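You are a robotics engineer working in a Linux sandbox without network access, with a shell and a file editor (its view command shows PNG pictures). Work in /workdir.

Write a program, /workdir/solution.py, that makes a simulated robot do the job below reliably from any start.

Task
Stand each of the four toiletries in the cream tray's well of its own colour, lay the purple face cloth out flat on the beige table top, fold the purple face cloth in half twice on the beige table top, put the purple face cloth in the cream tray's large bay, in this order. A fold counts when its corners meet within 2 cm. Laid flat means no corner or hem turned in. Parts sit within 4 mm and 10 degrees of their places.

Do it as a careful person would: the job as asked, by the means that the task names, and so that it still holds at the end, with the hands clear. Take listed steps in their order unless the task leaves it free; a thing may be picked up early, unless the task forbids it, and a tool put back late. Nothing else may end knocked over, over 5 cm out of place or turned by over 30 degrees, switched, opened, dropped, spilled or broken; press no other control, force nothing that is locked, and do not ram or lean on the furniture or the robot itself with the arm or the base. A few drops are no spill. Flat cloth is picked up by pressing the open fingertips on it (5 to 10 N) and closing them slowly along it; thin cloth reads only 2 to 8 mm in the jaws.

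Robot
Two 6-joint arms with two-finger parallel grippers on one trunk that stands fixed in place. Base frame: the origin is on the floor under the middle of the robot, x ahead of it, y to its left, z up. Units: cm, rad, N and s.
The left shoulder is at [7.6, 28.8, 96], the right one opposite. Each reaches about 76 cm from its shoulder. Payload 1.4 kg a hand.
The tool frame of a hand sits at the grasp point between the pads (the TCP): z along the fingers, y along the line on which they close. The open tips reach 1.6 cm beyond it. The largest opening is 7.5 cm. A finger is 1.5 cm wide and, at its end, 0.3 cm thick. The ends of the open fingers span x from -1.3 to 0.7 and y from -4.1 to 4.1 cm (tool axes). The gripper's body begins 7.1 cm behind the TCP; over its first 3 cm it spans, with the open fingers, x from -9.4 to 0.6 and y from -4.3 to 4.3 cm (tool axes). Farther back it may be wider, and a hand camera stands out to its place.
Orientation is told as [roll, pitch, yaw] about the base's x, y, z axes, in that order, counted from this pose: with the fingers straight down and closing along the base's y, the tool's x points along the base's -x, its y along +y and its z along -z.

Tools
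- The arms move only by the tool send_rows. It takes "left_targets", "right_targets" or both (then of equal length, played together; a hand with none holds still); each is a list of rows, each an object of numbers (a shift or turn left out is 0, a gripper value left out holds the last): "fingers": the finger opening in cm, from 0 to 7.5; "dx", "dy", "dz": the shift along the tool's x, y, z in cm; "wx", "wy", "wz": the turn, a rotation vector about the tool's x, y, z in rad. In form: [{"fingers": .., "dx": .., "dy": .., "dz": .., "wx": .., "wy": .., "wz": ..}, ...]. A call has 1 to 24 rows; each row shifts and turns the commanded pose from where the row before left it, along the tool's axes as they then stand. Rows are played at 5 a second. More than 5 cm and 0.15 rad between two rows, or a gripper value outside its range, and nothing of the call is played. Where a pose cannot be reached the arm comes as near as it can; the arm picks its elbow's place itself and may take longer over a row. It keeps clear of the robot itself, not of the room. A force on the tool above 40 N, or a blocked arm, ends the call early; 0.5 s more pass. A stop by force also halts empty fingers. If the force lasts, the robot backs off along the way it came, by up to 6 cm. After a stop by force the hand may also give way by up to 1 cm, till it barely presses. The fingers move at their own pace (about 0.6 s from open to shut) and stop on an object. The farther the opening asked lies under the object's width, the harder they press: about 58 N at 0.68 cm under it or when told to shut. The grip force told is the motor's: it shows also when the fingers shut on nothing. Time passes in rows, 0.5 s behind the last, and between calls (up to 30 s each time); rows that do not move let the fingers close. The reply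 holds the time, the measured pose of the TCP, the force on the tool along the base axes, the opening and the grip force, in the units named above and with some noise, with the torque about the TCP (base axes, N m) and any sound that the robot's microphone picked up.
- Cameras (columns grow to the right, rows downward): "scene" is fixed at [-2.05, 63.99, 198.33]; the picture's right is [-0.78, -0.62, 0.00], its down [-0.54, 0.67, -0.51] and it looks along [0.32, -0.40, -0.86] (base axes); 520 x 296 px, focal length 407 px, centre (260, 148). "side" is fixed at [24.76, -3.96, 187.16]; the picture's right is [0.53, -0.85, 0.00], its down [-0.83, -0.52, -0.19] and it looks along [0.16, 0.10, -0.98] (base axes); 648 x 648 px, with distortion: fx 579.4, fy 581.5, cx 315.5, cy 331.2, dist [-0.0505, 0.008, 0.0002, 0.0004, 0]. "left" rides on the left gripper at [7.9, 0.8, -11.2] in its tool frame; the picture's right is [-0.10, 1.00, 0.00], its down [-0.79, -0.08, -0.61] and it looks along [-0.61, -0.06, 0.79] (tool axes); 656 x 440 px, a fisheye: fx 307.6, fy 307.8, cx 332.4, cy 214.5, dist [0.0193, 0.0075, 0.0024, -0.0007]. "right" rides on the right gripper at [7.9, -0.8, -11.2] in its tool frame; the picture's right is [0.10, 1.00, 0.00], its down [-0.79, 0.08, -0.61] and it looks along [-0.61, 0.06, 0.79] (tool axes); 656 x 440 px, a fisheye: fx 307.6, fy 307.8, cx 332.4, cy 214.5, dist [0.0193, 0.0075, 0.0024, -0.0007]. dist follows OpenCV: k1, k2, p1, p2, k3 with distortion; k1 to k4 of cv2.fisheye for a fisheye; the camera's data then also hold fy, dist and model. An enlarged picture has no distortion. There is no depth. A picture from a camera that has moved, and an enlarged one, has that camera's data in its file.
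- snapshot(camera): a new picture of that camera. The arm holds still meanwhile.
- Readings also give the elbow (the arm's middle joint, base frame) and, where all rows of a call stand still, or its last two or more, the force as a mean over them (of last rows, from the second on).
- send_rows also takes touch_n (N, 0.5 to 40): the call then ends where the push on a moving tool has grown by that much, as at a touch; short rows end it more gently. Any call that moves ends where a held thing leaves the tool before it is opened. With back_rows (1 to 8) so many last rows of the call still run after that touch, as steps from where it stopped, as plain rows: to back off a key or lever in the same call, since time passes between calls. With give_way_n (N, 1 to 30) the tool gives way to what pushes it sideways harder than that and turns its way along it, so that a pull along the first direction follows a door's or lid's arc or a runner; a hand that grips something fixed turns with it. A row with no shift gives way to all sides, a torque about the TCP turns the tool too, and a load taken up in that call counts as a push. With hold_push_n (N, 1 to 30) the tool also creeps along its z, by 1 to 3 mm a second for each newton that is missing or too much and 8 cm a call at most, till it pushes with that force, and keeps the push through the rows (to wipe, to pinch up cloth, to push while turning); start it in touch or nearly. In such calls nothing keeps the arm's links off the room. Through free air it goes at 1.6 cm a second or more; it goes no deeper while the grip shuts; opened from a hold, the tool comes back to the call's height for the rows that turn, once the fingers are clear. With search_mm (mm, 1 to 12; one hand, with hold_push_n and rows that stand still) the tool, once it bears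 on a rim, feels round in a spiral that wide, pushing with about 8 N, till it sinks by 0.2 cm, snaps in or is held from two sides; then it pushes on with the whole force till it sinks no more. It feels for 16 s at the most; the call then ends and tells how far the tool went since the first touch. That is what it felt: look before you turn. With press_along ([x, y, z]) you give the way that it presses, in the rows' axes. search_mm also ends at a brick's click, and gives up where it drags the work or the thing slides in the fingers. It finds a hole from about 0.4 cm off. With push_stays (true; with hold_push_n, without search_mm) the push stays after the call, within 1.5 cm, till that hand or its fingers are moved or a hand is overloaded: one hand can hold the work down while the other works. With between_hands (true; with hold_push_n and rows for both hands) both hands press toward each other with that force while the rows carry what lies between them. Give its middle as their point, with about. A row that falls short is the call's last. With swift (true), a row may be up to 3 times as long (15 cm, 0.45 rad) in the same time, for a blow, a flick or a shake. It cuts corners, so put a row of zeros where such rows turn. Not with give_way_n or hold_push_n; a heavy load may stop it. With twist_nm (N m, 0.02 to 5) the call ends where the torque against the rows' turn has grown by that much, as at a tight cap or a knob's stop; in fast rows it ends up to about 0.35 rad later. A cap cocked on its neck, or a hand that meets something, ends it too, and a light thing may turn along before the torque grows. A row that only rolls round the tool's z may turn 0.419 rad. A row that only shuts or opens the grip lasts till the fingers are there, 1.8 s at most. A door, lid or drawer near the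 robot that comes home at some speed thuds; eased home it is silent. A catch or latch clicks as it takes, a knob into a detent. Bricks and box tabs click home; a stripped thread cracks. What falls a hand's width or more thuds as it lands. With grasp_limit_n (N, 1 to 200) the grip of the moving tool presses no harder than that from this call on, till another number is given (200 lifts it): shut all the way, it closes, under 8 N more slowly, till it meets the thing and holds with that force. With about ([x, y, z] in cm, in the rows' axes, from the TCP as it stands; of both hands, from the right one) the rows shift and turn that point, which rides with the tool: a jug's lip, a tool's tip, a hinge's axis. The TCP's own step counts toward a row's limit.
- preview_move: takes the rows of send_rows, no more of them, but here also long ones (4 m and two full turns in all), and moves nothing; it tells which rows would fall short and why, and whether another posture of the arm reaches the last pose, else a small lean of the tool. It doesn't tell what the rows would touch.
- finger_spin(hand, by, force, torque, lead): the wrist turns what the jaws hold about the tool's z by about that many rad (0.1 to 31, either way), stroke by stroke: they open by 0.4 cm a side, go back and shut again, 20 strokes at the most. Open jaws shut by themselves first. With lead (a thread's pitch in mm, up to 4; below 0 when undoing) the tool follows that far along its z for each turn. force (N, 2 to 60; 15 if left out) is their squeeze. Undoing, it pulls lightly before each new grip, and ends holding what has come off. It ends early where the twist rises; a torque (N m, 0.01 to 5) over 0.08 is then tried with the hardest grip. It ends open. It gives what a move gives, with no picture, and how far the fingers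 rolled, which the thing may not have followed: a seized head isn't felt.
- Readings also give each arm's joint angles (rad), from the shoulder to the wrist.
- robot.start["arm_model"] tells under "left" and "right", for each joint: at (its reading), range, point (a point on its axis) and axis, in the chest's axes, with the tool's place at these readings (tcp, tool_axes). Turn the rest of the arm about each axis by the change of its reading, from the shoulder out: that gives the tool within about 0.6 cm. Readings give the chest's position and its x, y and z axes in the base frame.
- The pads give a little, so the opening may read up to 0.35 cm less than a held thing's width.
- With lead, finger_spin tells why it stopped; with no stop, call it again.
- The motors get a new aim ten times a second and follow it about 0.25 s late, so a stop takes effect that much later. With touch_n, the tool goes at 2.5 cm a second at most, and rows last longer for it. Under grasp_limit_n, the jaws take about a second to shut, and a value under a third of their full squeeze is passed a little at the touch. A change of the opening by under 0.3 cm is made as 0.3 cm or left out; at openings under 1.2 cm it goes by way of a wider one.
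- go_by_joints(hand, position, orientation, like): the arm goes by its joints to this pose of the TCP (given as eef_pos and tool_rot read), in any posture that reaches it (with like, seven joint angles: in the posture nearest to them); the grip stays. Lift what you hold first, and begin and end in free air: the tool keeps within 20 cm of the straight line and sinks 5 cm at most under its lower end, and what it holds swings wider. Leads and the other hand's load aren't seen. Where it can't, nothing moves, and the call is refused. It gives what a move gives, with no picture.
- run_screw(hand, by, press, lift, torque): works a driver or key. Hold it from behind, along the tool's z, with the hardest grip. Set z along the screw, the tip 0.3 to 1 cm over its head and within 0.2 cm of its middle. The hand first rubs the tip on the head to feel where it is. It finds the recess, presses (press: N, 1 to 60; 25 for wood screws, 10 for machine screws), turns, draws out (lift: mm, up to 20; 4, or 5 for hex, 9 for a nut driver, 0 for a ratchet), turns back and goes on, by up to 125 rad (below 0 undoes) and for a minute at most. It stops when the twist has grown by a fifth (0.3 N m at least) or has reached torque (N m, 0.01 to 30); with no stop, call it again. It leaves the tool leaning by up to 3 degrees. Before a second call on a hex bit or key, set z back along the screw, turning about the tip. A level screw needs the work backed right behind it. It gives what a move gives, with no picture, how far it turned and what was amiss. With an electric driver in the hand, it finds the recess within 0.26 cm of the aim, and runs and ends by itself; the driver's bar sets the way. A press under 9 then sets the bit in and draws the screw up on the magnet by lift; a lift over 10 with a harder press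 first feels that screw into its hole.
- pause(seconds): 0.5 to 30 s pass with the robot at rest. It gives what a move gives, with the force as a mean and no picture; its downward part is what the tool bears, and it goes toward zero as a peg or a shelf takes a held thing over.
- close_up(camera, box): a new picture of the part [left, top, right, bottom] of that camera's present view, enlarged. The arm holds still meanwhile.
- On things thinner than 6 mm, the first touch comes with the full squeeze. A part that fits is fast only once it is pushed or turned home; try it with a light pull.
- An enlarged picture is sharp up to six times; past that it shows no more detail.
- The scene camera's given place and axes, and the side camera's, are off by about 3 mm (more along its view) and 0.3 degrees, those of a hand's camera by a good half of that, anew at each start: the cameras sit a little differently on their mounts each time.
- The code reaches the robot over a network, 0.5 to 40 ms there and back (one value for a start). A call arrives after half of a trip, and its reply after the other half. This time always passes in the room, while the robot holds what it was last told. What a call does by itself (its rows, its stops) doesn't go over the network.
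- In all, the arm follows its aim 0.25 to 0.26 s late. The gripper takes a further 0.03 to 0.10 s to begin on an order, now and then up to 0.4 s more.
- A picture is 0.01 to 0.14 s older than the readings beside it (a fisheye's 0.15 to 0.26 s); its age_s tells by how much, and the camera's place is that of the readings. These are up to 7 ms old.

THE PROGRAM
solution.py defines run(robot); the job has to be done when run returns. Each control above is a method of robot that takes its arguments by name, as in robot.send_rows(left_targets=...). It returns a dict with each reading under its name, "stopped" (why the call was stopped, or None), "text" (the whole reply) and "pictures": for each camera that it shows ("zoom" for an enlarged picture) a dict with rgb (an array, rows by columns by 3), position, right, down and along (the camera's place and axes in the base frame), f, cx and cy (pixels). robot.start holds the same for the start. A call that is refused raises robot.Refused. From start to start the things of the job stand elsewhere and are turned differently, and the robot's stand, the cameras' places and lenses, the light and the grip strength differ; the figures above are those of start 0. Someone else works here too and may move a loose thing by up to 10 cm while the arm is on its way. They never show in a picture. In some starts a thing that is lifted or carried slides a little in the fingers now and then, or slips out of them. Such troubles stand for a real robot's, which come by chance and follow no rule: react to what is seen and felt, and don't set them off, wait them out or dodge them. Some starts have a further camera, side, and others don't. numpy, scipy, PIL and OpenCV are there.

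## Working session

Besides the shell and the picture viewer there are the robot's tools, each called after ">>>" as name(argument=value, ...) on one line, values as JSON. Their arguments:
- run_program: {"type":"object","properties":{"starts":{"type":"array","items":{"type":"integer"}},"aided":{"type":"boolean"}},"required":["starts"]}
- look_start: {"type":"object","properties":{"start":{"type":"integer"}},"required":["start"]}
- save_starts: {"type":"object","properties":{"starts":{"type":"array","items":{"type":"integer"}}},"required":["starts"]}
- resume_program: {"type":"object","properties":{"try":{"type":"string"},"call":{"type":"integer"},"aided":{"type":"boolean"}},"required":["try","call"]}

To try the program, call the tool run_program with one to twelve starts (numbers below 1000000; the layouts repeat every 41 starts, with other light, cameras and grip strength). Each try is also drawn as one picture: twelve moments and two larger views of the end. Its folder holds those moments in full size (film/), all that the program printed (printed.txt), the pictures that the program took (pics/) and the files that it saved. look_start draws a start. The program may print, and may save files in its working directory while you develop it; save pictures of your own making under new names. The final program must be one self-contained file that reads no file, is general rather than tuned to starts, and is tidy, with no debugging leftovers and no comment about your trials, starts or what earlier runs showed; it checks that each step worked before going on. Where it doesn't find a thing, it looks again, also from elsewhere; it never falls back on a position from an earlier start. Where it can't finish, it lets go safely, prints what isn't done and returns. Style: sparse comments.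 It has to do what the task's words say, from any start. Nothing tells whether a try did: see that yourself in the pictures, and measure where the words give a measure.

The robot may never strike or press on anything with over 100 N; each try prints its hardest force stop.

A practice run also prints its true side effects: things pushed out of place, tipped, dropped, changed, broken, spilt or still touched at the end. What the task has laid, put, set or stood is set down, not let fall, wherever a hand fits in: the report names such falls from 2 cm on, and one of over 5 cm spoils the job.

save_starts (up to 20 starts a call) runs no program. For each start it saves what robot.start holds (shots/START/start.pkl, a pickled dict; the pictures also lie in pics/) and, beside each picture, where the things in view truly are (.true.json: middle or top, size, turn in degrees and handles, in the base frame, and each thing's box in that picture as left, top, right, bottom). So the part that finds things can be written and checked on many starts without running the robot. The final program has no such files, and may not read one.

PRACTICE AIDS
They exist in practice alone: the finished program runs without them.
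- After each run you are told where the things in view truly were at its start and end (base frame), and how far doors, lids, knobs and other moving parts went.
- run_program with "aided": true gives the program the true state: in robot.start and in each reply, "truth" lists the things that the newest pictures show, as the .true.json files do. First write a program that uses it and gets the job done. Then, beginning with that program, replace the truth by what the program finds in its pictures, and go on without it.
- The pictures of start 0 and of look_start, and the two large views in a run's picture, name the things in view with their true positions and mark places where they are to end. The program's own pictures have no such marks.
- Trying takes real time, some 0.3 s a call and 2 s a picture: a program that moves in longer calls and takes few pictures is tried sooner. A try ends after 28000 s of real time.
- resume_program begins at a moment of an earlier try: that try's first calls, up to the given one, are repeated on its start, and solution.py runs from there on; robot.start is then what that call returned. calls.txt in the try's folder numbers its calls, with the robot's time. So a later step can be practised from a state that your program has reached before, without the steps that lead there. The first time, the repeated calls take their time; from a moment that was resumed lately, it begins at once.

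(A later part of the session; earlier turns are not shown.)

```bash
cd /workdir; cat mk.sh; wc -l src/*.py; cat src/y_full.py; cat src/m_run.py
```

```text
#!/bin/bash
cd /workdir; cat src/[a-w]_*.py src/x_trace.py "$@" > solution.py; python3 -m py_compile solution.py && wc -l solution.py
   166 src/a_geo.py
   146 src/b_view.py
   383 src/c_world.py
   143 src/d_find.py
   190 src/e_arm.py
   165 src/f_bot.py
   340 src/g_toiletries.py
   117 src/h_outline.py
   279 src/i_hands.py
   168 src/j_cloth.py
   171 src/k_fold.py
   239 src/l_job.py
    28 src/m_run.py
   230 src/x_trace.py
    24 src/y_bottles.py
    67 src/y_cloth.py
    39 src/y_flat.py
   124 src/y_fold.py
    14 src/y_full.py
    14 src/y_lab.py
  3047 total


_run, CLOTH_STEPS = run, 12


def run(robot):
    spy(robot)
    try:
        _run(robot)
    except Exception:
        print(traceback.format_exc()[-600:])
    if corners() is not None:
        say('END', spread4(), cs(), truth_bottles())
    print(_S['t'], _S['calls'], round(time.time() - _S['t0']))


CLOTH_STEPS = 36


def run(robot):
    bot = Bot(robot)
    toiletries = Toiletries(bot)
    persist(toiletries.survey, 3)
    stood = persist(toiletries.step, 40)
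    persist(toiletries.free_hands, 6)
    trace('bottles', bot)

    bot.world.berth = 0.5
    cloth = Cloth(bot, np.median(toiletries.cloth, 0) if len(toiletries.cloth) else None)
    if not persist(cloth.step, CLOTH_STEPS):
        print('Not done: the cloth does not lie folded twice in the bay.')
    persist(cloth.hands.let_go, 3)
    if not persist(cloth.tray.put_back, 5):
        print('Not done: the red tray is not back in its place.')
    persist(cloth.hands.let_go, 3)

    bot.world.berth = 0.0
    if not (stood and persist(toiletries.step, 12)):
        persist(toiletries.free_hands, 6)
        print('Not done: not seen standing in its well:', ', '.join(sorted(set(TOILETRIES) - bot.world.filled)) or 'unchecked')
    for arm in bot.arms:
        persist(lambda: bot.park(arm), 2)
```

```bash
cd /workdir; cat src/l_job.py
```

```text
class RedTray:
    """Slides the emptied red tray out of the cloth's way, and back."""

    def __init__(self, hands):
        self.hands, self.bot, self.world = hands, hands.bot, hands.world
        self.home, self.slides = None, 0

    def make_room(self, outline):
        """Slides the tray toward the table's edge or along it, if the cloth's place gains by that; tells whether it did."""
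        world = self.world
        if 'red' not in world.known or self.slides > 5:
            return False
        pose = world.pose('red')
        self.home = pose if self.home is None else self.home
        score, square = best_place(self.bot, pose)[0], pose[2] - wrap(pose[2], np.pi / 2)
        limit = min(world.pose('table')[1] - TABLE_SIZE[1] / 2 + 4.8, pose[1])
        goals = [[pose[0], y, square] for y in np.linspace(pose[1], limit, 6)[1:]] + [[x, pose[1], square] for x in (64, 67)]
        gains = [(best_place(self.bot, goal)[0] - score - 0.015 * norm(goal - pose), goal) for goal in np.array(goals)
                 if all(box_distance(within(at, outline.ring), RED_HALF).min() > 0 for at in np.linspace(pose, goal, 8)[1:]) and self.grips(goal)]
        gain, goal = max(gains, key=lambda g: g[0], default=(0, None))
        if gain > 0.45:
            self.slides += 1
            self.slide(goal)
        return gain > 0.45

    def put_back(self):
        """True once the tray is seen where it stood."""
        if self.home is None:
            return True
        self.bot.watch({self.bot.right: self.world.pose('red')[:2]})
        pose = self.world.pose('red')
        if norm(pose[:2] - self.home[:2]) < 2.0 and abs(wrap(pose[2] - self.home[2], np.pi / 2)) < 0.2:
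            return True
        self.slide(self.home)
        return False

    def grips(self, goal):
        """(cost, place on the rim, tool axes) for each grip that can slide the tray to `goal`."""
        world, options = self.world, []
        for outward in circle(4):
            rim = outward * (RED_HALF - 0.25)
            spots = [(placed(at, rim), at[:2] - placed(at, outward)) for at in (world.pose('red'), goal)]
            if min(world.on_table(xy) for xy, _ in spots) > 3:
                options += [(cost + 0.5 * spots[0][1][1], rim, R) for cost, R in self.hands.edge_axes(self.bot.right, spots, 3.0, ignore=['red'])]
        return options

    def slide(self, goal):
        bot, hands, world, arm = self.bot, self.hands, self.world, self.bot.right
        pose = world.pose('red')
        goal = np.r_[goal[:2], pose[2] + wrap(goal[2] - pose[2], np.pi / 2)]
        _, rim, R = min(self.grips(goal), key=lambda option: option[0], default=[None] * 3)
        if rim is None:
            raise Trouble('the red tray cannot be gripped')
        view = hands.hover({arm: (placed(pose, rim), R)})[arm]
        seen = world.pose('red')
        if norm(seen[:2] - pose[:2]) > 2 or abs(seen[2] - pose[2]) > 0.2:
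            raise Trouble('the red tray has moved')
        xy = placed(seen, rim)
        bot.play({arm: [by_tip(lifted(xy, z), R) for z in (77.5, 75.5, 74.5)]}, step=2.0, fingers=3.0, rest=1)
        bot.grip([arm], 0.0)
        trace('rim', bot, arm.opening, arm.tip, xy, view.confirms)
        if not 0.1 < arm.opening < 1.2:
            raise Trouble('the fingers missed the red tray')
        grip, z = within(seen, arm.tip), arm.tip[2] + 0.15
        way = [by_tip(lifted(placed(at, grip), z), turn((at[2] - seen[2]) * UP) @ R) for at in np.linspace(seen, goal, 6)[1:]]
        bot.play({arm: way}, step=1.5, rest=2)
        world.put('red', goal)
        hands.release([arm])
        bot.look(arm)


class Cloth:
    """Takes the cloth from flat over the two folds into the bay, and starts over where a look shows a step has failed."""

    def __init__(self, bot, centre):
        self.bot, self.world, self.hands = bot, bot.world, ClothHands(bot)
        self.flattener, self.folder, self.tray = Flattener(self.hands), Folder(self.hands), RedTray(self.hands)
        self.centre = centre
        self.folds, self.side, self.open_corners = 0, 0, NOWHERE
        self.stowed, self.busy, self.approved = False, False, False
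        self.nudges, self.rejected, self.unfoldings = 0, 0, 0

    def look(self):
        z = FLOOR_Z + 1.5 if self.stowed else TABLE_Z + 0.3
        outline = None if self.centre is None else self.hands.observe(self.centre, z)
        views = self.bot.scan()
        while outline is None:
            view = next(views, None)
            if view is None:
                raise Hopeless('the cloth is not found')
            glimpse = Outline([view], view.origin, 60)
            if glimpse.found:
                outline = self.hands.observe(glimpse.centre, z)
        self.centre = outline.centre
        return outline

    @staticmethod
    def folds_shown(outline):
        """How often the cloth is folded in half, if its outline is a clean rectangle of such a size; else None."""
        corners, gaps = outline.box()
        lengths = np.sort(norm(corners - np.roll(corners, 1, 0)))
        whole, half = np.abs(lengths - CLOTH_SIDE) < 1.5, np.abs(lengths - CLOTH_SIDE / 2 - 0.9) < 2.2
        trace('shape', None, lengths, gaps, outline.area / CLOTH_SIDE ** 2)
        if whole.all() and gaps.max() < 0.9 and outline.area > 0.95 * CLOTH_SIDE ** 2:
            return 0
        if half[:2].all() and np.abs(lengths[2:] - CLOTH_SIDE - 0.8).max() < 2.2 and gaps.max() < 2.0:
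            return 1
        return 2 if half.all() and gaps.max() < 2.4 else None

    @staticmethod
    def squared(outline):
        """The outline of the folded cloth about its middle, with x away from the robot."""
        corners = near_and_far(outline.box()[0])
        return within(np.r_[corners.mean((0, 1)), bearing((corners[:, 0] - corners[:, 1]).sum(0)) - np.pi / 2], outline.ring)

    def even(self, outline):
        """Whether the corners of the first fold meet. A hem that overhangs widens the outline, a sideways shift lengthens it,
        and a hem that is turned in narrows it."""
        local = self.squared(outline)
        width, shift = breadth(local, -13, 13), (breadth(local[:, ::-1], -5.5, -2.5) - 29.65) / 0.93
        trace('even', self.bot, width, shift, self.rejected)
        return self.accepts(max(math.hypot(2 * max(width - 15.0, 0), shift) - 1.85, 0.55 - shift, 3 * (14.75 - width)))

    def neat(self, outline):
        """Whether the corners of the second fold meet: layers that lie askew cover more of the table."""
        side, width = math.sqrt(outline.area), breadth(self.squared(outline)[:, ::-1], 2, 6)
        trace('neat', self.bot, side, width, self.rejected)
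        return self.accepts(3 * max(side - 15.88, 15.15 - side, 14.1 - width))

    def accepts(self, excess):
        """Whether a measure that is this far out of its bounds will do; each rejection widens the bounds a little."""
        good = excess <= 0.12 * self.rejected
        self.rejected += not good
        return good

    def in_bay(self, outline):
        local = within(self.world.pose('kit'), outline.centre) - [BAY_X, 0]
        return abs(local[0]) < 5 and abs(local[1]) < 10

    def settle_in_bay(self, outline):
        """True if the stack is clear of the bay's walls; else slides it toward the middle."""
        kit = self.world.pose('kit')
        local = within(kit, outline.ring) - [BAY_X, 0]
        low, high = np.percentile(local, [3, 97], axis=0)
        over = np.maximum(high, -low) - BAY_HALF
        trace('bay', None, low, high)
        if over.max() < 0.3 or self.nudges == 3:
            return True
        self.nudges += 1
        self.hands.slide(outline.centre, placed(kit, -np.clip((low + high) / 2, -3, 3) * (over > -1)) - kit[:2], FLOOR_Z + 2.4)
        return False

    def fold_once(self, outline, place):
        plan = self.folder.first_fold_plan(outline, place)
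        if plan:
            end, self.side = plan[2:]
            self.folds, self.open_corners = 1, placed(end, np.array([[-14, 14.7], [-14, -14.7]]))
            self.approved, self.unfoldings = False, 0
            self.flattener.begin()
            self.folder.first_fold(*plan)
            self.centre = placed(end, [-7, 0])
        return plan

    def fold_twice(self, outline):
        corners = outline.box()[0]
        plans = self.folder.second_fold_plans(corners, self.side) or self.folder.second_fold_plans(corners, 1 - self.side)
        if plans:
            end = plans[0][4]
            self.folder.second_fold(plans[0])
            self.approved = False
            self.folds, self.open_corners, self.centre = 2, end[:1], (outline.centre + end.mean(0)) / 2
        return plans

    def stow(self, outline):
        plans = self.folder.stow_plans(outline.box()[0], self.open_corners[0])
        if plans:
            self.folder.stow(plans[0])
            _, _, edge, inward, _, end, body, _ = plans[0]
            self.open_corners = placed(np.r_[end - 6.5 * body, bearing(body)], within(np.r_[edge, bearing(inward)], self.open_corners))
            self.stowed, self.centre = True, placed(self.world.pose('kit'), [BAY_X, 0])
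        return plans

    def step(self):
        """Does the next thing; True once the cloth lies folded in the bay."""
        self.hands.setbacks += self.busy
        self.busy = True
        self.hands.let_go()
        if self.hands.setbacks % 3 == 2:
            self.bot.park(*self.bot.arms)
        done = self.advance(self.look())
        self.busy, self.hands.setbacks = False, 0
        return done

    def advance(self, outline):
        shown = self.folds_shown(outline)
        self.folds *= outline.area < 0.75 * CLOTH_SIDE ** 2
        trace('stage', self.bot, self.folds, shown, self.side)
        self.stowed = self.in_bay(outline)
        if self.stowed and self.folds == 2:
            return self.settle_in_bay(outline)
        if not self.folds and self.tray.make_room(outline):
            return False
        place = best_place(self.bot, self.world.pose('red') if 'red' in self.world.known else None)[1]
        if shown == 0 and self.fold_once(outline, place):
            return False
        if self.folds and shown == self.folds:
            self.approved = self.approved or (self.even if shown == 1 else self.neat)(outline)
            if self.approved and (self.fold_twice if shown == 1 else self.stow)(outline):
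                return False
        self.undo(outline, place)
        return False

    def undo(self, outline, place):
        """Makes a move toward the flat cloth."""
        self.approved, self.stowed = False, False
        if self.folds == 1 and self.unfoldings < 2 and abs(outline.area / CLOTH_SIDE ** 2 - 0.52) < 0.06:
            self.unfoldings += 1
            self.centre = self.flattener.unfold(outline.box()[0], (-0.6, 0.6)[self.side], place)
            return
        if self.folds and outline.area < 0.6 * CLOTH_SIDE ** 2:
            self.flattener.begin(1 + (outline.area < 0.36 * CLOTH_SIDE ** 2), self.open_corners)
        self.folds = 0
        self.centre = self.flattener.advance(outline, place)


def persist(step, tries):
    """Repeats a step till it gets through and reports nothing left to do."""
    for _ in range(tries):
        try:
            if step() is not False:
                return True
        except (Trouble, ValueError, IndexError, np.linalg.LinAlgError) as trouble:
            trace('trouble', None, trouble)
        except Hopeless as reason:
            print(reason)
            break
    return False
```

```bash
cd /workdir; cat src/j_cloth.py src/k_fold.py
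```

```text
NOWHERE = np.zeros((0, 2))


def best_place(bot, red):
    """(score, middle) of the best place for the flat cloth, with the red tray at the pose `red`."""
    world, half = bot.world, CLOTH_SIDE / 2
    middles = np.stack(np.mgrid[42.5:52:1.0, -20:22:0.5], -1).reshape(-1, 2)
    edge = middles[:, None] + sides([half, half], 13, 0)[0]
    gaps = [world.on_table(edge) - 0.5, world.from_leaflet(edge) - 0.5, box_distance(within(world.pose('kit'), edge), KIT_HALF)]
    if red is not None:
        gaps.append(box_distance(within(red, edge), RED_HALF))
    room = np.min(gaps, (0, 2))
    reach = np.max([norm(middles + [half - 1.3, np.sign(arm.kin.base[1]) * (half - 1.3)] - arm.kin.base) for arm in bot.arms], 0)
    score = np.minimum(room, 3.5) + 0.1 * np.minimum(room, 7) - 0.05 * reach - np.maximum(reach - 58, 0) - 0.1 * np.abs(middles[:, 0] - 44.5)
    return score.max(), middles[score.argmax()]


class Flattener:
    """Works the cloth toward lying flat at its place, one move at a time."""
    # How far inside a corner to pinch. Deep inside, only the top layer is caught.
    SHALLOW, DEEP = 2.0, 4.6

    def __init__(self, hands):
        self.hands, self.bot = hands, hands.bot
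        self.begin()

    def begin(self, folds=0, own_corners=NOWHERE):
        self.folds, self.own_corners, self.held_at = folds, own_corners, NOWHERE
        self.inset = self.DEEP if folds else self.SHALLOW
        self.largest, self.stalls = 0.0, 0

    def worth(self, corner):
        fresh = norm(self.held_at - corner.at).min(initial=9) > 4
        own = norm(self.own_corners - corner.at).min(initial=9) < 5
        return corner.squareness * (1 if fresh else 0.7) + 0.25 * fresh * (corner.angle < 2.2) + 0.6 * own + self.hands.whim()

    def pair_worth(self, a, b):
        """How likely the cloth is to hang flat when held at these two corners."""
        span = norm(a.at - b.at)
        straight = min(max((run for run, edge in zip(c.runs, c.edges) if edge @ (o.at - c.at) > 0.95 * span), default=0) for c, o in ((a, b), (b, a)))
        return self.worth(a) + self.worth(b) + 0.4 * min(straight / span, 1) - 0.15 * max(span - CLOTH_SIDE - 1.5, 0)

    def axes(self, arm, corner):
        heading = arm.heading(corner.at)
        yaw = heading + wrap(bearing(corner.edges[0]) - heading, np.pi / 2) if self.folds else None
        return self.hands.pinch_axes(arm, corner.at + self.inset * corner.inward, yaw)

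    def best_pair(self, outline):
        """The two corners to lift the cloth by, {arm: (corner, tool axes)}; None if it has to be drawn over first."""
        hands, left, right = self.hands, self.bot.left, self.bot.right
        pairs = sorted(((self.pair_worth(a, b), a, b) for a, b in itertools.permutations(outline.corners, 2)
                        if a.at[1] > b.at[1] and norm(a.at - b.at) > 10), key=lambda p: -p[0])
        for worth, a, b in pairs:
            if worth < pairs[0][0] - 0.45 or hands.setbacks % 3 == 2:
                break
            spots = {arm: c.at + self.inset * c.inward for arm, c in ((left, a), (right, b))}
            axes = {left: self.axes(left, a), right: self.axes(right, b)}
            if all(np.isfinite(cost) for cost, _ in axes.values()):
                if all(hands.apart({arm: by_tip(lifted(spots[arm], z), R) for arm, (_, R) in axes.items()}) > 3.0 for z in (75, 81)):
                    return {left: (a, axes[left][1]), right: (b, axes[right][1])}
        return None

    def draw_over(self, outline, place, high):
        """Drags the cloth by its best corner across its place, so that the rest of it trails within the other hand's reach."""
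        hands, options = self.hands, []
        side = 1 if outline.centre[1] < place[1] else -1
        for corner, arm in itertools.product(outline.corners, self.bot.arms):
            start = corner.at + self.inset * corner.inward
            cost, R = self.axes(arm, corner)
            for x, beyond in itertools.product((34, 38, 42, 46), (12, 8, 4, 0, -4)):
                goal = np.array([x, place[1] + side * beyond])
                if norm(goal - arm.kin.base) < 59 and (high or norm(goal - start) > 6):
                    room = self.bot.world.clearance(lifted(np.linspace(start, goal, 8)[2:], 75)).min()
                    detour = 0.01 * abs(x - start[0]) - 0.02 * beyond - 0.03 * min(room, 8)
                    options.append((0.3 * cost - self.worth(corner) + 0.01 * start[0] + detour, corner, arm, R, goal))
        cost, corner, arm, R, goal = min(options, key=lambda o: o[0], default=[np.inf] * 5)
        if not np.isfinite(cost):
            raise Trouble('no corner of the cloth can be reached')
        self.bot.make_way(arm, corner.at, goal, place - [0, side * 12])
        hands.pinch({arm: (corner, R)}, self.inset, 2 ** self.folds)
        start, yaw = arm.tip[:2], facing(R)
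        stops = [(start + (goal - start) * t, z) for t, z in zip(np.linspace(0, 1, 6), (76.5, 77.5, 77.5, 77.5, 77, 74.9))]
        if self.bot.world.clearance(lifted(np.linspace(start, goal, 20)[1:], 76)).min() < 4:
            stops = [(start, 84)] + [(xy, 84) for xy, _ in stops[1:]] + stops[-1:]
        if high:
            back = np.array([goal[0] + 8, place[1] - side * 12])
            stops = [(start, 80), (start, 96), ((start + back) / 2, 105)]
            stops += [(back + (goal - back) * t, z) for t, z in ((0, 107), (0.35, 96), (0.65, 84), (0.9, 77), (1, 74.9))]
        hands.carry({arm: [hands.carrying(arm, lifted(xy, z), yaw + t * wrap(arm.heading(goal) - yaw))
                           for (xy, z), t in zip(stops, np.linspace(0, 1, len(stops)))]}, step=3.0)
        hands.release([arm])
        self.held_at, self.own_corners = NOWHERE, NOWHERE
        if high:
            self.begin(0, goal[None])
        return (place + goal) / 2 if high else (outline.centre + goal - start + goal) / 2

    def unfold(self, corners, shift, place):
        """Opens a single fold by the corners of its top layer, which lies this far to the left of the middle."""
        hands, (near, far) = self.hands, near_and_far(corners)
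        left, inset, spots = unit(near[0] - near[1]), self.DEEP * math.sqrt(0.5), {}
        for arm, outward in zip(self.bot.arms, (1, -1)):
            xy = near.mean(0) + (shift + outward * (CLOTH_SIDE / 2 - inset - 0.3)) * left - (inset + 0.3) * left_of(left)
            cost, R = hands.pinch_axes(arm, xy, bearing(-left_of(left)))
            if not np.isfinite(cost):
                raise Trouble('the top layer cannot be reached')
            spots[arm] = xy, R
        if hands.apart({arm: by_tip(lifted(xy, 75), R) for arm, (xy, R) in spots.items()}) < 2.5:
            raise Trouble('the hands hinder each other')
        hands.hover(spots)
        todo = list(spots)
        for attempt in range(3):
            todo = hands.close_on_top({arm: spots[arm] for arm in todo}, 2, attempt)
            if not todo:
                self.begin()
                return self.spread(False, place, self.DEEP)
        raise Trouble('the fingers do not catch the top layer')

    def spread(self, away, place, inset):
        """Lifts the cloth with both hands, draws it taut and lays it down, toward the robot or `away` from it."""
        bot, hands, arms = self.bot, self.hands, self.bot.arms
        line, length = bot.left.tip[:2] - bot.right.tip[:2], CLOTH_SIDE - 0.65 * inset
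        span, end = norm(line), place[0] + (1 if away else -1) * (length - CLOTH_SIDE / 2)
        yaws = {arm: np.clip(facing(arm.pose[1]) + np.pi / 2 - bearing(line), -0.6, 0.6) for arm in arms}

        def hangs_free(x):
            hem = lifted(np.c_[np.full(7, x), place[1] + np.linspace(-15, 15, 7)], 78)
            tips = {arm: np.array([x, place[1] + np.sign(arm.kin.base[1]) * 11, 108]) for arm in arms}
            return x > 26 and bot.world.clearance(hem).min() > 1 and all(hands.reaching(arm, tip, yaws[arm]) for arm, tip in tips.items())

        tops = end + (-1 if away else 1) * np.arange(31.0, 15, -1.5)
        top = next(filter(hangs_free, tops), tops[-1])

        def through(*stops):
            return {arm: [hands.carrying(arm, [x, place[1] + np.sign(arm.kin.base[1]) * apart / 2, z], yaws[arm]) for x, z, apart in stops]
                    for arm in arms}

        middle = np.clip((bot.left.tip[0] + bot.right.tip[0]) / 2, 36, 55)
        ways = through((middle, 90, span - 1), ((middle + top) / 2, 100, span - 1), (top, 108, span - 1))
        hands.carry({arm: [hands.carrying(arm, arm.tip + 4 * UP, facing(arm.pose[1]))] + way for arm, way in ways.items()}, 3.0, 1)
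        for span in np.arange(min(span + 1, 42), 43, 2.0):
            hands.carry(through((top, 108, span)), rest=1)
            taut = norm(bot.left.tip - bot.right.tip)
            trace('stretch', bot, span, taut, away)
            if span - taut > 1.3:
                break
        hands.carry(through((top, TABLE_Z + length + 3.3, taut + 0.2)), rest=4)
        stops = ((0.2, TABLE_Z + length - 2.5), (0.45, TABLE_Z + length - 11.5), (0.74, 79.5), (0.96, 76), (1, 74.9))
        hands.carry(through(*((top + t * (end - top), z, taut + 0.2) for t, z in stops)), rest=1)
        self.held_at, self.own_corners = np.array([arm.tip[:2] for arm in arms]), NOWHERE
        hands.release(arms)
        return place

    def advance(self, outline, place):
        """Makes the next move, and tells where the cloth should lie after it."""
        if outline.area > 1.08 * self.largest:
            self.largest, self.stalls = outline.area, 0
        if self.folds or self.stalls > 3:
            return self.draw_over(outline, place, True)
        pair = self.best_pair(outline)
        if pair:
            inward = sum(corner.inward for corner in self.hands.pinch(pair, self.inset).values())
            middle = self.spread(inward @ left_of(unit(self.bot.left.tip - self.bot.right.tip)[:2]) > 0.3, place, self.inset)
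        else:
            middle = self.draw_over(outline, place, False)
        self.stalls += 1
        return middle


def near_and_far(corners):
    """A rectangle's corners as [[near left, near right], [far left, far right]]."""
    pairs = corners[np.argsort(corners[:, 0])].reshape(2, 2, 2)
    return np.array([pair[np.argsort(-pair[:, 1])] for pair in pairs])


class Folder:
    """Folds the flat cloth toward the robot, then sideways, and carries it to the bay."""
    INSET, WIDE = 2.3, 5.4
    # The second fold shortens the outer layer. The first makes up for half of that by pinching askew, which shifts its layers sideways.
    TWIST, OFFSET = rad([-12.5, 12.5]), -0.8
    HANG = [(-20.5, 92.3), (-18.5, 89.6), (-12.5, 84.7), (-7, 79.7), (-2, 76.7), (0, 76.0)]
    # The second fold: its radius, its distance from the lower hems when the hems meet, and the fingertips' last height.
    RADIUS, LOWER, LAST = 1.9, 15.4, 76.8
    GRIP, BEFORE = 7.2, 6.0
    ARCH = [(0.05, 77.2), (0.2, 81.5), (0.4, 85), (0.58, 86), (0.78, 84.5), (0.92, 81.5), (1, LAST + 2.5)]
    LIFT = [(0.5, 78), (2, 83), (4, 90)]
    LAY = [(7, 89.4), (6, 84.4), (3, 80), (1, 77.4), (0, 76.2)]

    def __init__(self, hands):
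        self.hands, self.bot, self.world = hands, hands.bot, hands.world

    def first_fold_plan(self, outline, place):
        """({arm: (place to pinch, tool axes)}, the cloth's corners, the fold's last pose, the side to lift next);
        None if the cloth lies unhandily."""
        hands, corners = self.hands, near_and_far(outline.box()[0])
        middles = corners.mean(0)
        ahead, half = -left_of(unit(middles[0] - middles[1])), norm(middles[0] - middles[1]) / 2 - self.INSET
        plans = []
        for x, side in itertools.product((45.5, 44.0, 42.5, 48.0, 50.5), (0, 1)):
            if side == 0 and any(plan[0] < 3 for plan in plans):
                break
            end, closing, options = np.array([x, place[1], 0.0]), bearing(ahead) + self.TWIST[side], []
            for arm, outward in zip(self.bot.arms, (1, -1)):
                xy = middles.mean(0) + outward * half * left_of(ahead) + self.OFFSET * ahead
                options.append([])
                for face in (1, -1):
                    cost = hands.leans(arm, xy, toward(closing), face, [(0, 74.5, 0, self.WIDE), (0, 81, 0, self.WIDE)])
                    cost += hands.leans(arm, placed(end, [0, outward * half]), toward(end[2]), face, [(s, z, 0, self.WIDE) for s, z in self.HANG[:1] + self.HANG[3::2]])
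                    options[-1] += [(c, xy, tool(closing + face * np.pi / 2, lean)) for c, lean in zip(cost, LEANS) if np.isfinite(c)]
            for pair in sorted(itertools.product(*options), key=lambda pair: pair[0][0] + pair[1][0]):
                spots = {arm: option[1:] for arm, option in zip(self.bot.arms, pair)}
                if hands.apart({arm: by_tip(lifted(xy, 75), R) for arm, (xy, R) in spots.items()}) > 4.0:
                    folded = placed(end, np.array([[-14, 14.7], [-14, -14.7], [1, -14.7], [1, 14.7]]))
                    cost = min((plan[0] for plan in self.second_fold_plans(folded, side)), default=9)
                    plans.append((cost + 0.2 * (pair[0][0] + pair[1][0]), spots, corners, end, side))
                    break
        return min(plans, key=lambda plan: plan[0])[1:] if plans else None

    def pinch_middle(self, spots):
        hands = self.hands
        trace('mid', self.bot, spots)
        empty = hands.close_on(spots, self.WIDE)
        trace('mid', self.bot, spots)
        if empty:
            hands.smooth_out(spots, self.WIDE)
            raise Trouble('the fingers catch no cloth')

    def first_fold(self, spots, corners, end, side):
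        """Lifts the cloth by the middles of two hems, so that it hangs double, and lays it down so."""
        bot, hands = self.bot, self.hands
        ahead, views = unit((corners[1] - corners[0]).sum(0)), hands.hover(spots)
        for k, arm in enumerate(bot.arms):
            (near, far), inward = corners[:, k], (2 * k - 1) * left_of(ahead)
            shifts = [hem_shift(views[arm], xy, way) for xy, way in ((near + 5.5 * inward, ahead), (far + 5.5 * inward, -ahead), ((near + far) / 2, inward))]
            a, b, c = (shift or 0.0 for shift in shifts)
            trace('middle', bot, arm.name, shifts)
            if shifts.count(None) > 1 or abs(a + b) > 1.5:
                raise Trouble('the cloth has shifted')
            spots[arm] = (near + far) / 2 + ((a - b) / 2 + self.OFFSET) * ahead + (c + self.INSET) * inward, spots[arm][1]
        self.pinch_middle(spots)
        start = np.r_[(bot.left.tip + bot.right.tip)[:2] / 2, bearing(bot.left.tip - bot.right.tip) - np.pi / 2]
        half = norm(bot.left.tip - bot.right.tip) / 2 + 0.2

        def through(stops):
            return {arm: [by_tip(lifted(placed(pose, [s, outward * half]), z), turn((pose[2] - start[2] - self.TWIST[side]) * UP) @ spots[arm][1])
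                          for pose, s, z in stops] for arm, outward in zip(bot.arms, (1, -1))}

        hands.carry(through([(start, 0, 78), (start, 0, self.HANG[0][1]), (end, *self.HANG[0])]), rest=8)
        hands.carry(through([(end, *stop) for stop in self.HANG[1:]]), 2.0, rest=1)
        bot.grip(bot.arms, 5.0)
        bot.rise({arm: arm.pose[0][2] + 7 for arm in bot.arms}, step=2.5)

    def second_fold_plans(self, corners, side):
        """(cost, arm, place on the hem to lift, way to the other hem, that hem's corners, tool axes), the best first."""
        hands, plans = self.hands, []
        start, end = near_and_far(corners).transpose(1, 0, 2)[[side, 1 - side]]
        scoop = hands.SCOOPS[2]
        edge, way = start[0] + self.GRIP * unit(start[1] - start[0]), unit((end - start).sum(0))
        for arm in self.bot.arms:
            for cost, R in hands.edge_axes(arm, [(edge + scoop.start * way, way)], scoop.opening, scoop.rolls[0]):
                last = hands.reaching(arm, lifted(end.mean(0) - 3 * way, 76.8), facing(R))
                if last and math.cos(facing(R)) > 0 and arm.room(*last, 6.0) > 0.2:
                    plans.append((cost + math.acos(min(-last[1][2, 2], 1)), arm, edge, way, end, R))
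        stowing = self.stow_plans(np.r_[end, ((start + end) / 2)[::-1]], end[0]) if plans else []
        return sorted([(cost + (0.5 * stowing[0][0] if stowing else 3), *rest) for cost, *rest in plans], key=lambda plan: plan[0])

    def second_fold(self, plan):
        """Carries one short hem over to the other in an arch, and comes again till the fold lies midway."""
        bot, hands = self.bot, self.hands
        _, arm, edge, way, end, R = plan
        bot.make_way(arm, edge, end[0])
        hands.scoop(arm, edge, way, R, 2)
        start, yaw, along = arm.tip[:2], facing(arm.pose[1]), unit(end[1] - end[0])
        goal, arch = end[0] + (self.GRIP - 0.35) * along - self.BEFORE * way, self.ARCH

        def through(stops):
            return {arm: [hands.carrying(arm, lifted(start + t * (goal - start), z), yaw) for t, z in stops]}

        hem = 0.0
        for attempt in range(4):
            hands.carry(through(arch), rest=2)
            seen = hem_and_fold(bot.look(arm), end[0], -way, along, self.RADIUS)
            if seen is None:
                break
            hem = hem if attempt else seen[0]
            excess = np.clip(seen[1] - hem - self.LOWER, -2, ((end[0] - goal) @ way - 3.0) / 1.6)
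            trace('lower', bot, {arm: seen[1] - hem}, {arm: (arm.tip[:2] - end[0]) @ -way}, seen[0])
            if abs(excess) < 0.5 or attempt == 3:
                break
            goal = goal + 1.6 * excess * way
            arch = [(0.85, 82), (0.6, 85), *self.ARCH[2:]] if excess < 0 else self.ARCH[-2:]
        hands.carry(through([(1, self.LAST)]), rest=1)
        hands.slip_out(arm, 3 * way, 6.0)

    def stow_plans(self, corners, open_corner):
        """(cost, arm, place on an open hem, inward, tool axes, the same for the bay with the hand's roll there), the best first."""
        hands, kit, plans = self.hands, self.world.pose('kit'), []
        start, finish, opening, rolls, _ = hands.SCOOPS[4]
        k, centre, bay = norm(corners - open_corner).argmin(), corners.mean(0), placed(kit, [BAY_X, 0])
        arms = [arm for arm in self.bot.arms if norm(bay - arm.kin.base) < 62]
        for arm, j, side in itertools.product(arms, (k - 1, (k + 1) % 4), (1, -1)):
            along = unit(corners[j] - corners[k])
            edge = corners[k] + 6.5 * along
            inward = left_of(along) * np.sign(left_of(along) @ (centre - edge))
            stops = [(start, z, rolls[0], opening) for z in (75.5, 81)] + [(finish + s, z, rolls[1], 1) for s, z in self.LIFT]
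            taking = hands.leans(arm, edge, inward, side, stops)
            for quarter, roll in itertools.product((1, -1), rad([30, 20, 10])) if np.isfinite(taking).any() else ():
                body = toward(kit[2] + quarter * np.pi / 2)
                end = bay - 1.3 * body - (centre - edge) @ left_of(inward) * left_of(body)
                laying = hands.leans(arm, end, body, side, [(s, z, roll, 3) for s, z in self.LAY[::2] + [(-6, 76.6), (-6, 81)]])
                cost = taking[:, None] + laying + np.abs(LEANS[:, None] - LEANS) + 3 * (rad(30) - roll) + 0.5 * (abs(inward[0]) < 0.7)
                if np.isfinite(cost.min()):
                    R, bay_R = (tool(bearing(way) + side * np.pi / 2, LEANS[i]) for way, i in zip((inward, body), divmod(cost.argmin(), len(LEANS))))
                    plans.append((cost.min(), arm, edge, inward, R, end, body, rolled(bay_R, body, roll)))
        return sorted(plans, key=lambda plan: plan[0])

    def stow(self, plan):
        """Carries the stack by an open hem, lays it out along the bay and strokes that hem flat."""
        bot, hands, kit = self.bot, self.hands, self.world.pose('kit')
        _, arm, edge, inward, R, end, body, bay_R = plan

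        def along(xy, way, axes, stops):
            return [by_tip(lifted(xy + s * way, z), axes) for s, z in stops]

        bot.make_way(arm, edge, end)
        hands.scoop(arm, edge, inward, R, 4)
        lift = along(arm.tip[:2], inward, rolled(R, inward, hands.SCOOPS[4].rolls[1]), self.LIFT)
        up, down = (arm.column(arm.kin.inverse(*pose)[0], np.array([95, 98, 101])) for pose in (lift[-1], *along(end, body, bay_R, self.LAY[:1])))
        over = np.linspace(up[-1], down[-1], 12)
        hands.carry({arm: lift + list(zip(*arm.kin.forward(np.r_[up[:-1], over])[:2]))}, 3.0, 2)
        bot.look(arm)
        moved = self.world.pose('kit')
        shift, turned = placed(moved, within(kit, end)) - end, wrap(moved[2] - kit[2])
        end, body, bay_R = end + shift, toward(bearing(body) + turned), turn(turned * UP) @ bay_R
        down = [(p + lifted(shift, 0), axes) for p, axes in zip(*arm.kin.forward(down[::-1])[:2])]
        hands.carry({arm: down + along(end, body, bay_R, self.LAY)}, 2.0, 1)
        trace('laid', bot, {arm: end})
        hands.slip_out(arm, -3 * body, 5.0)
```

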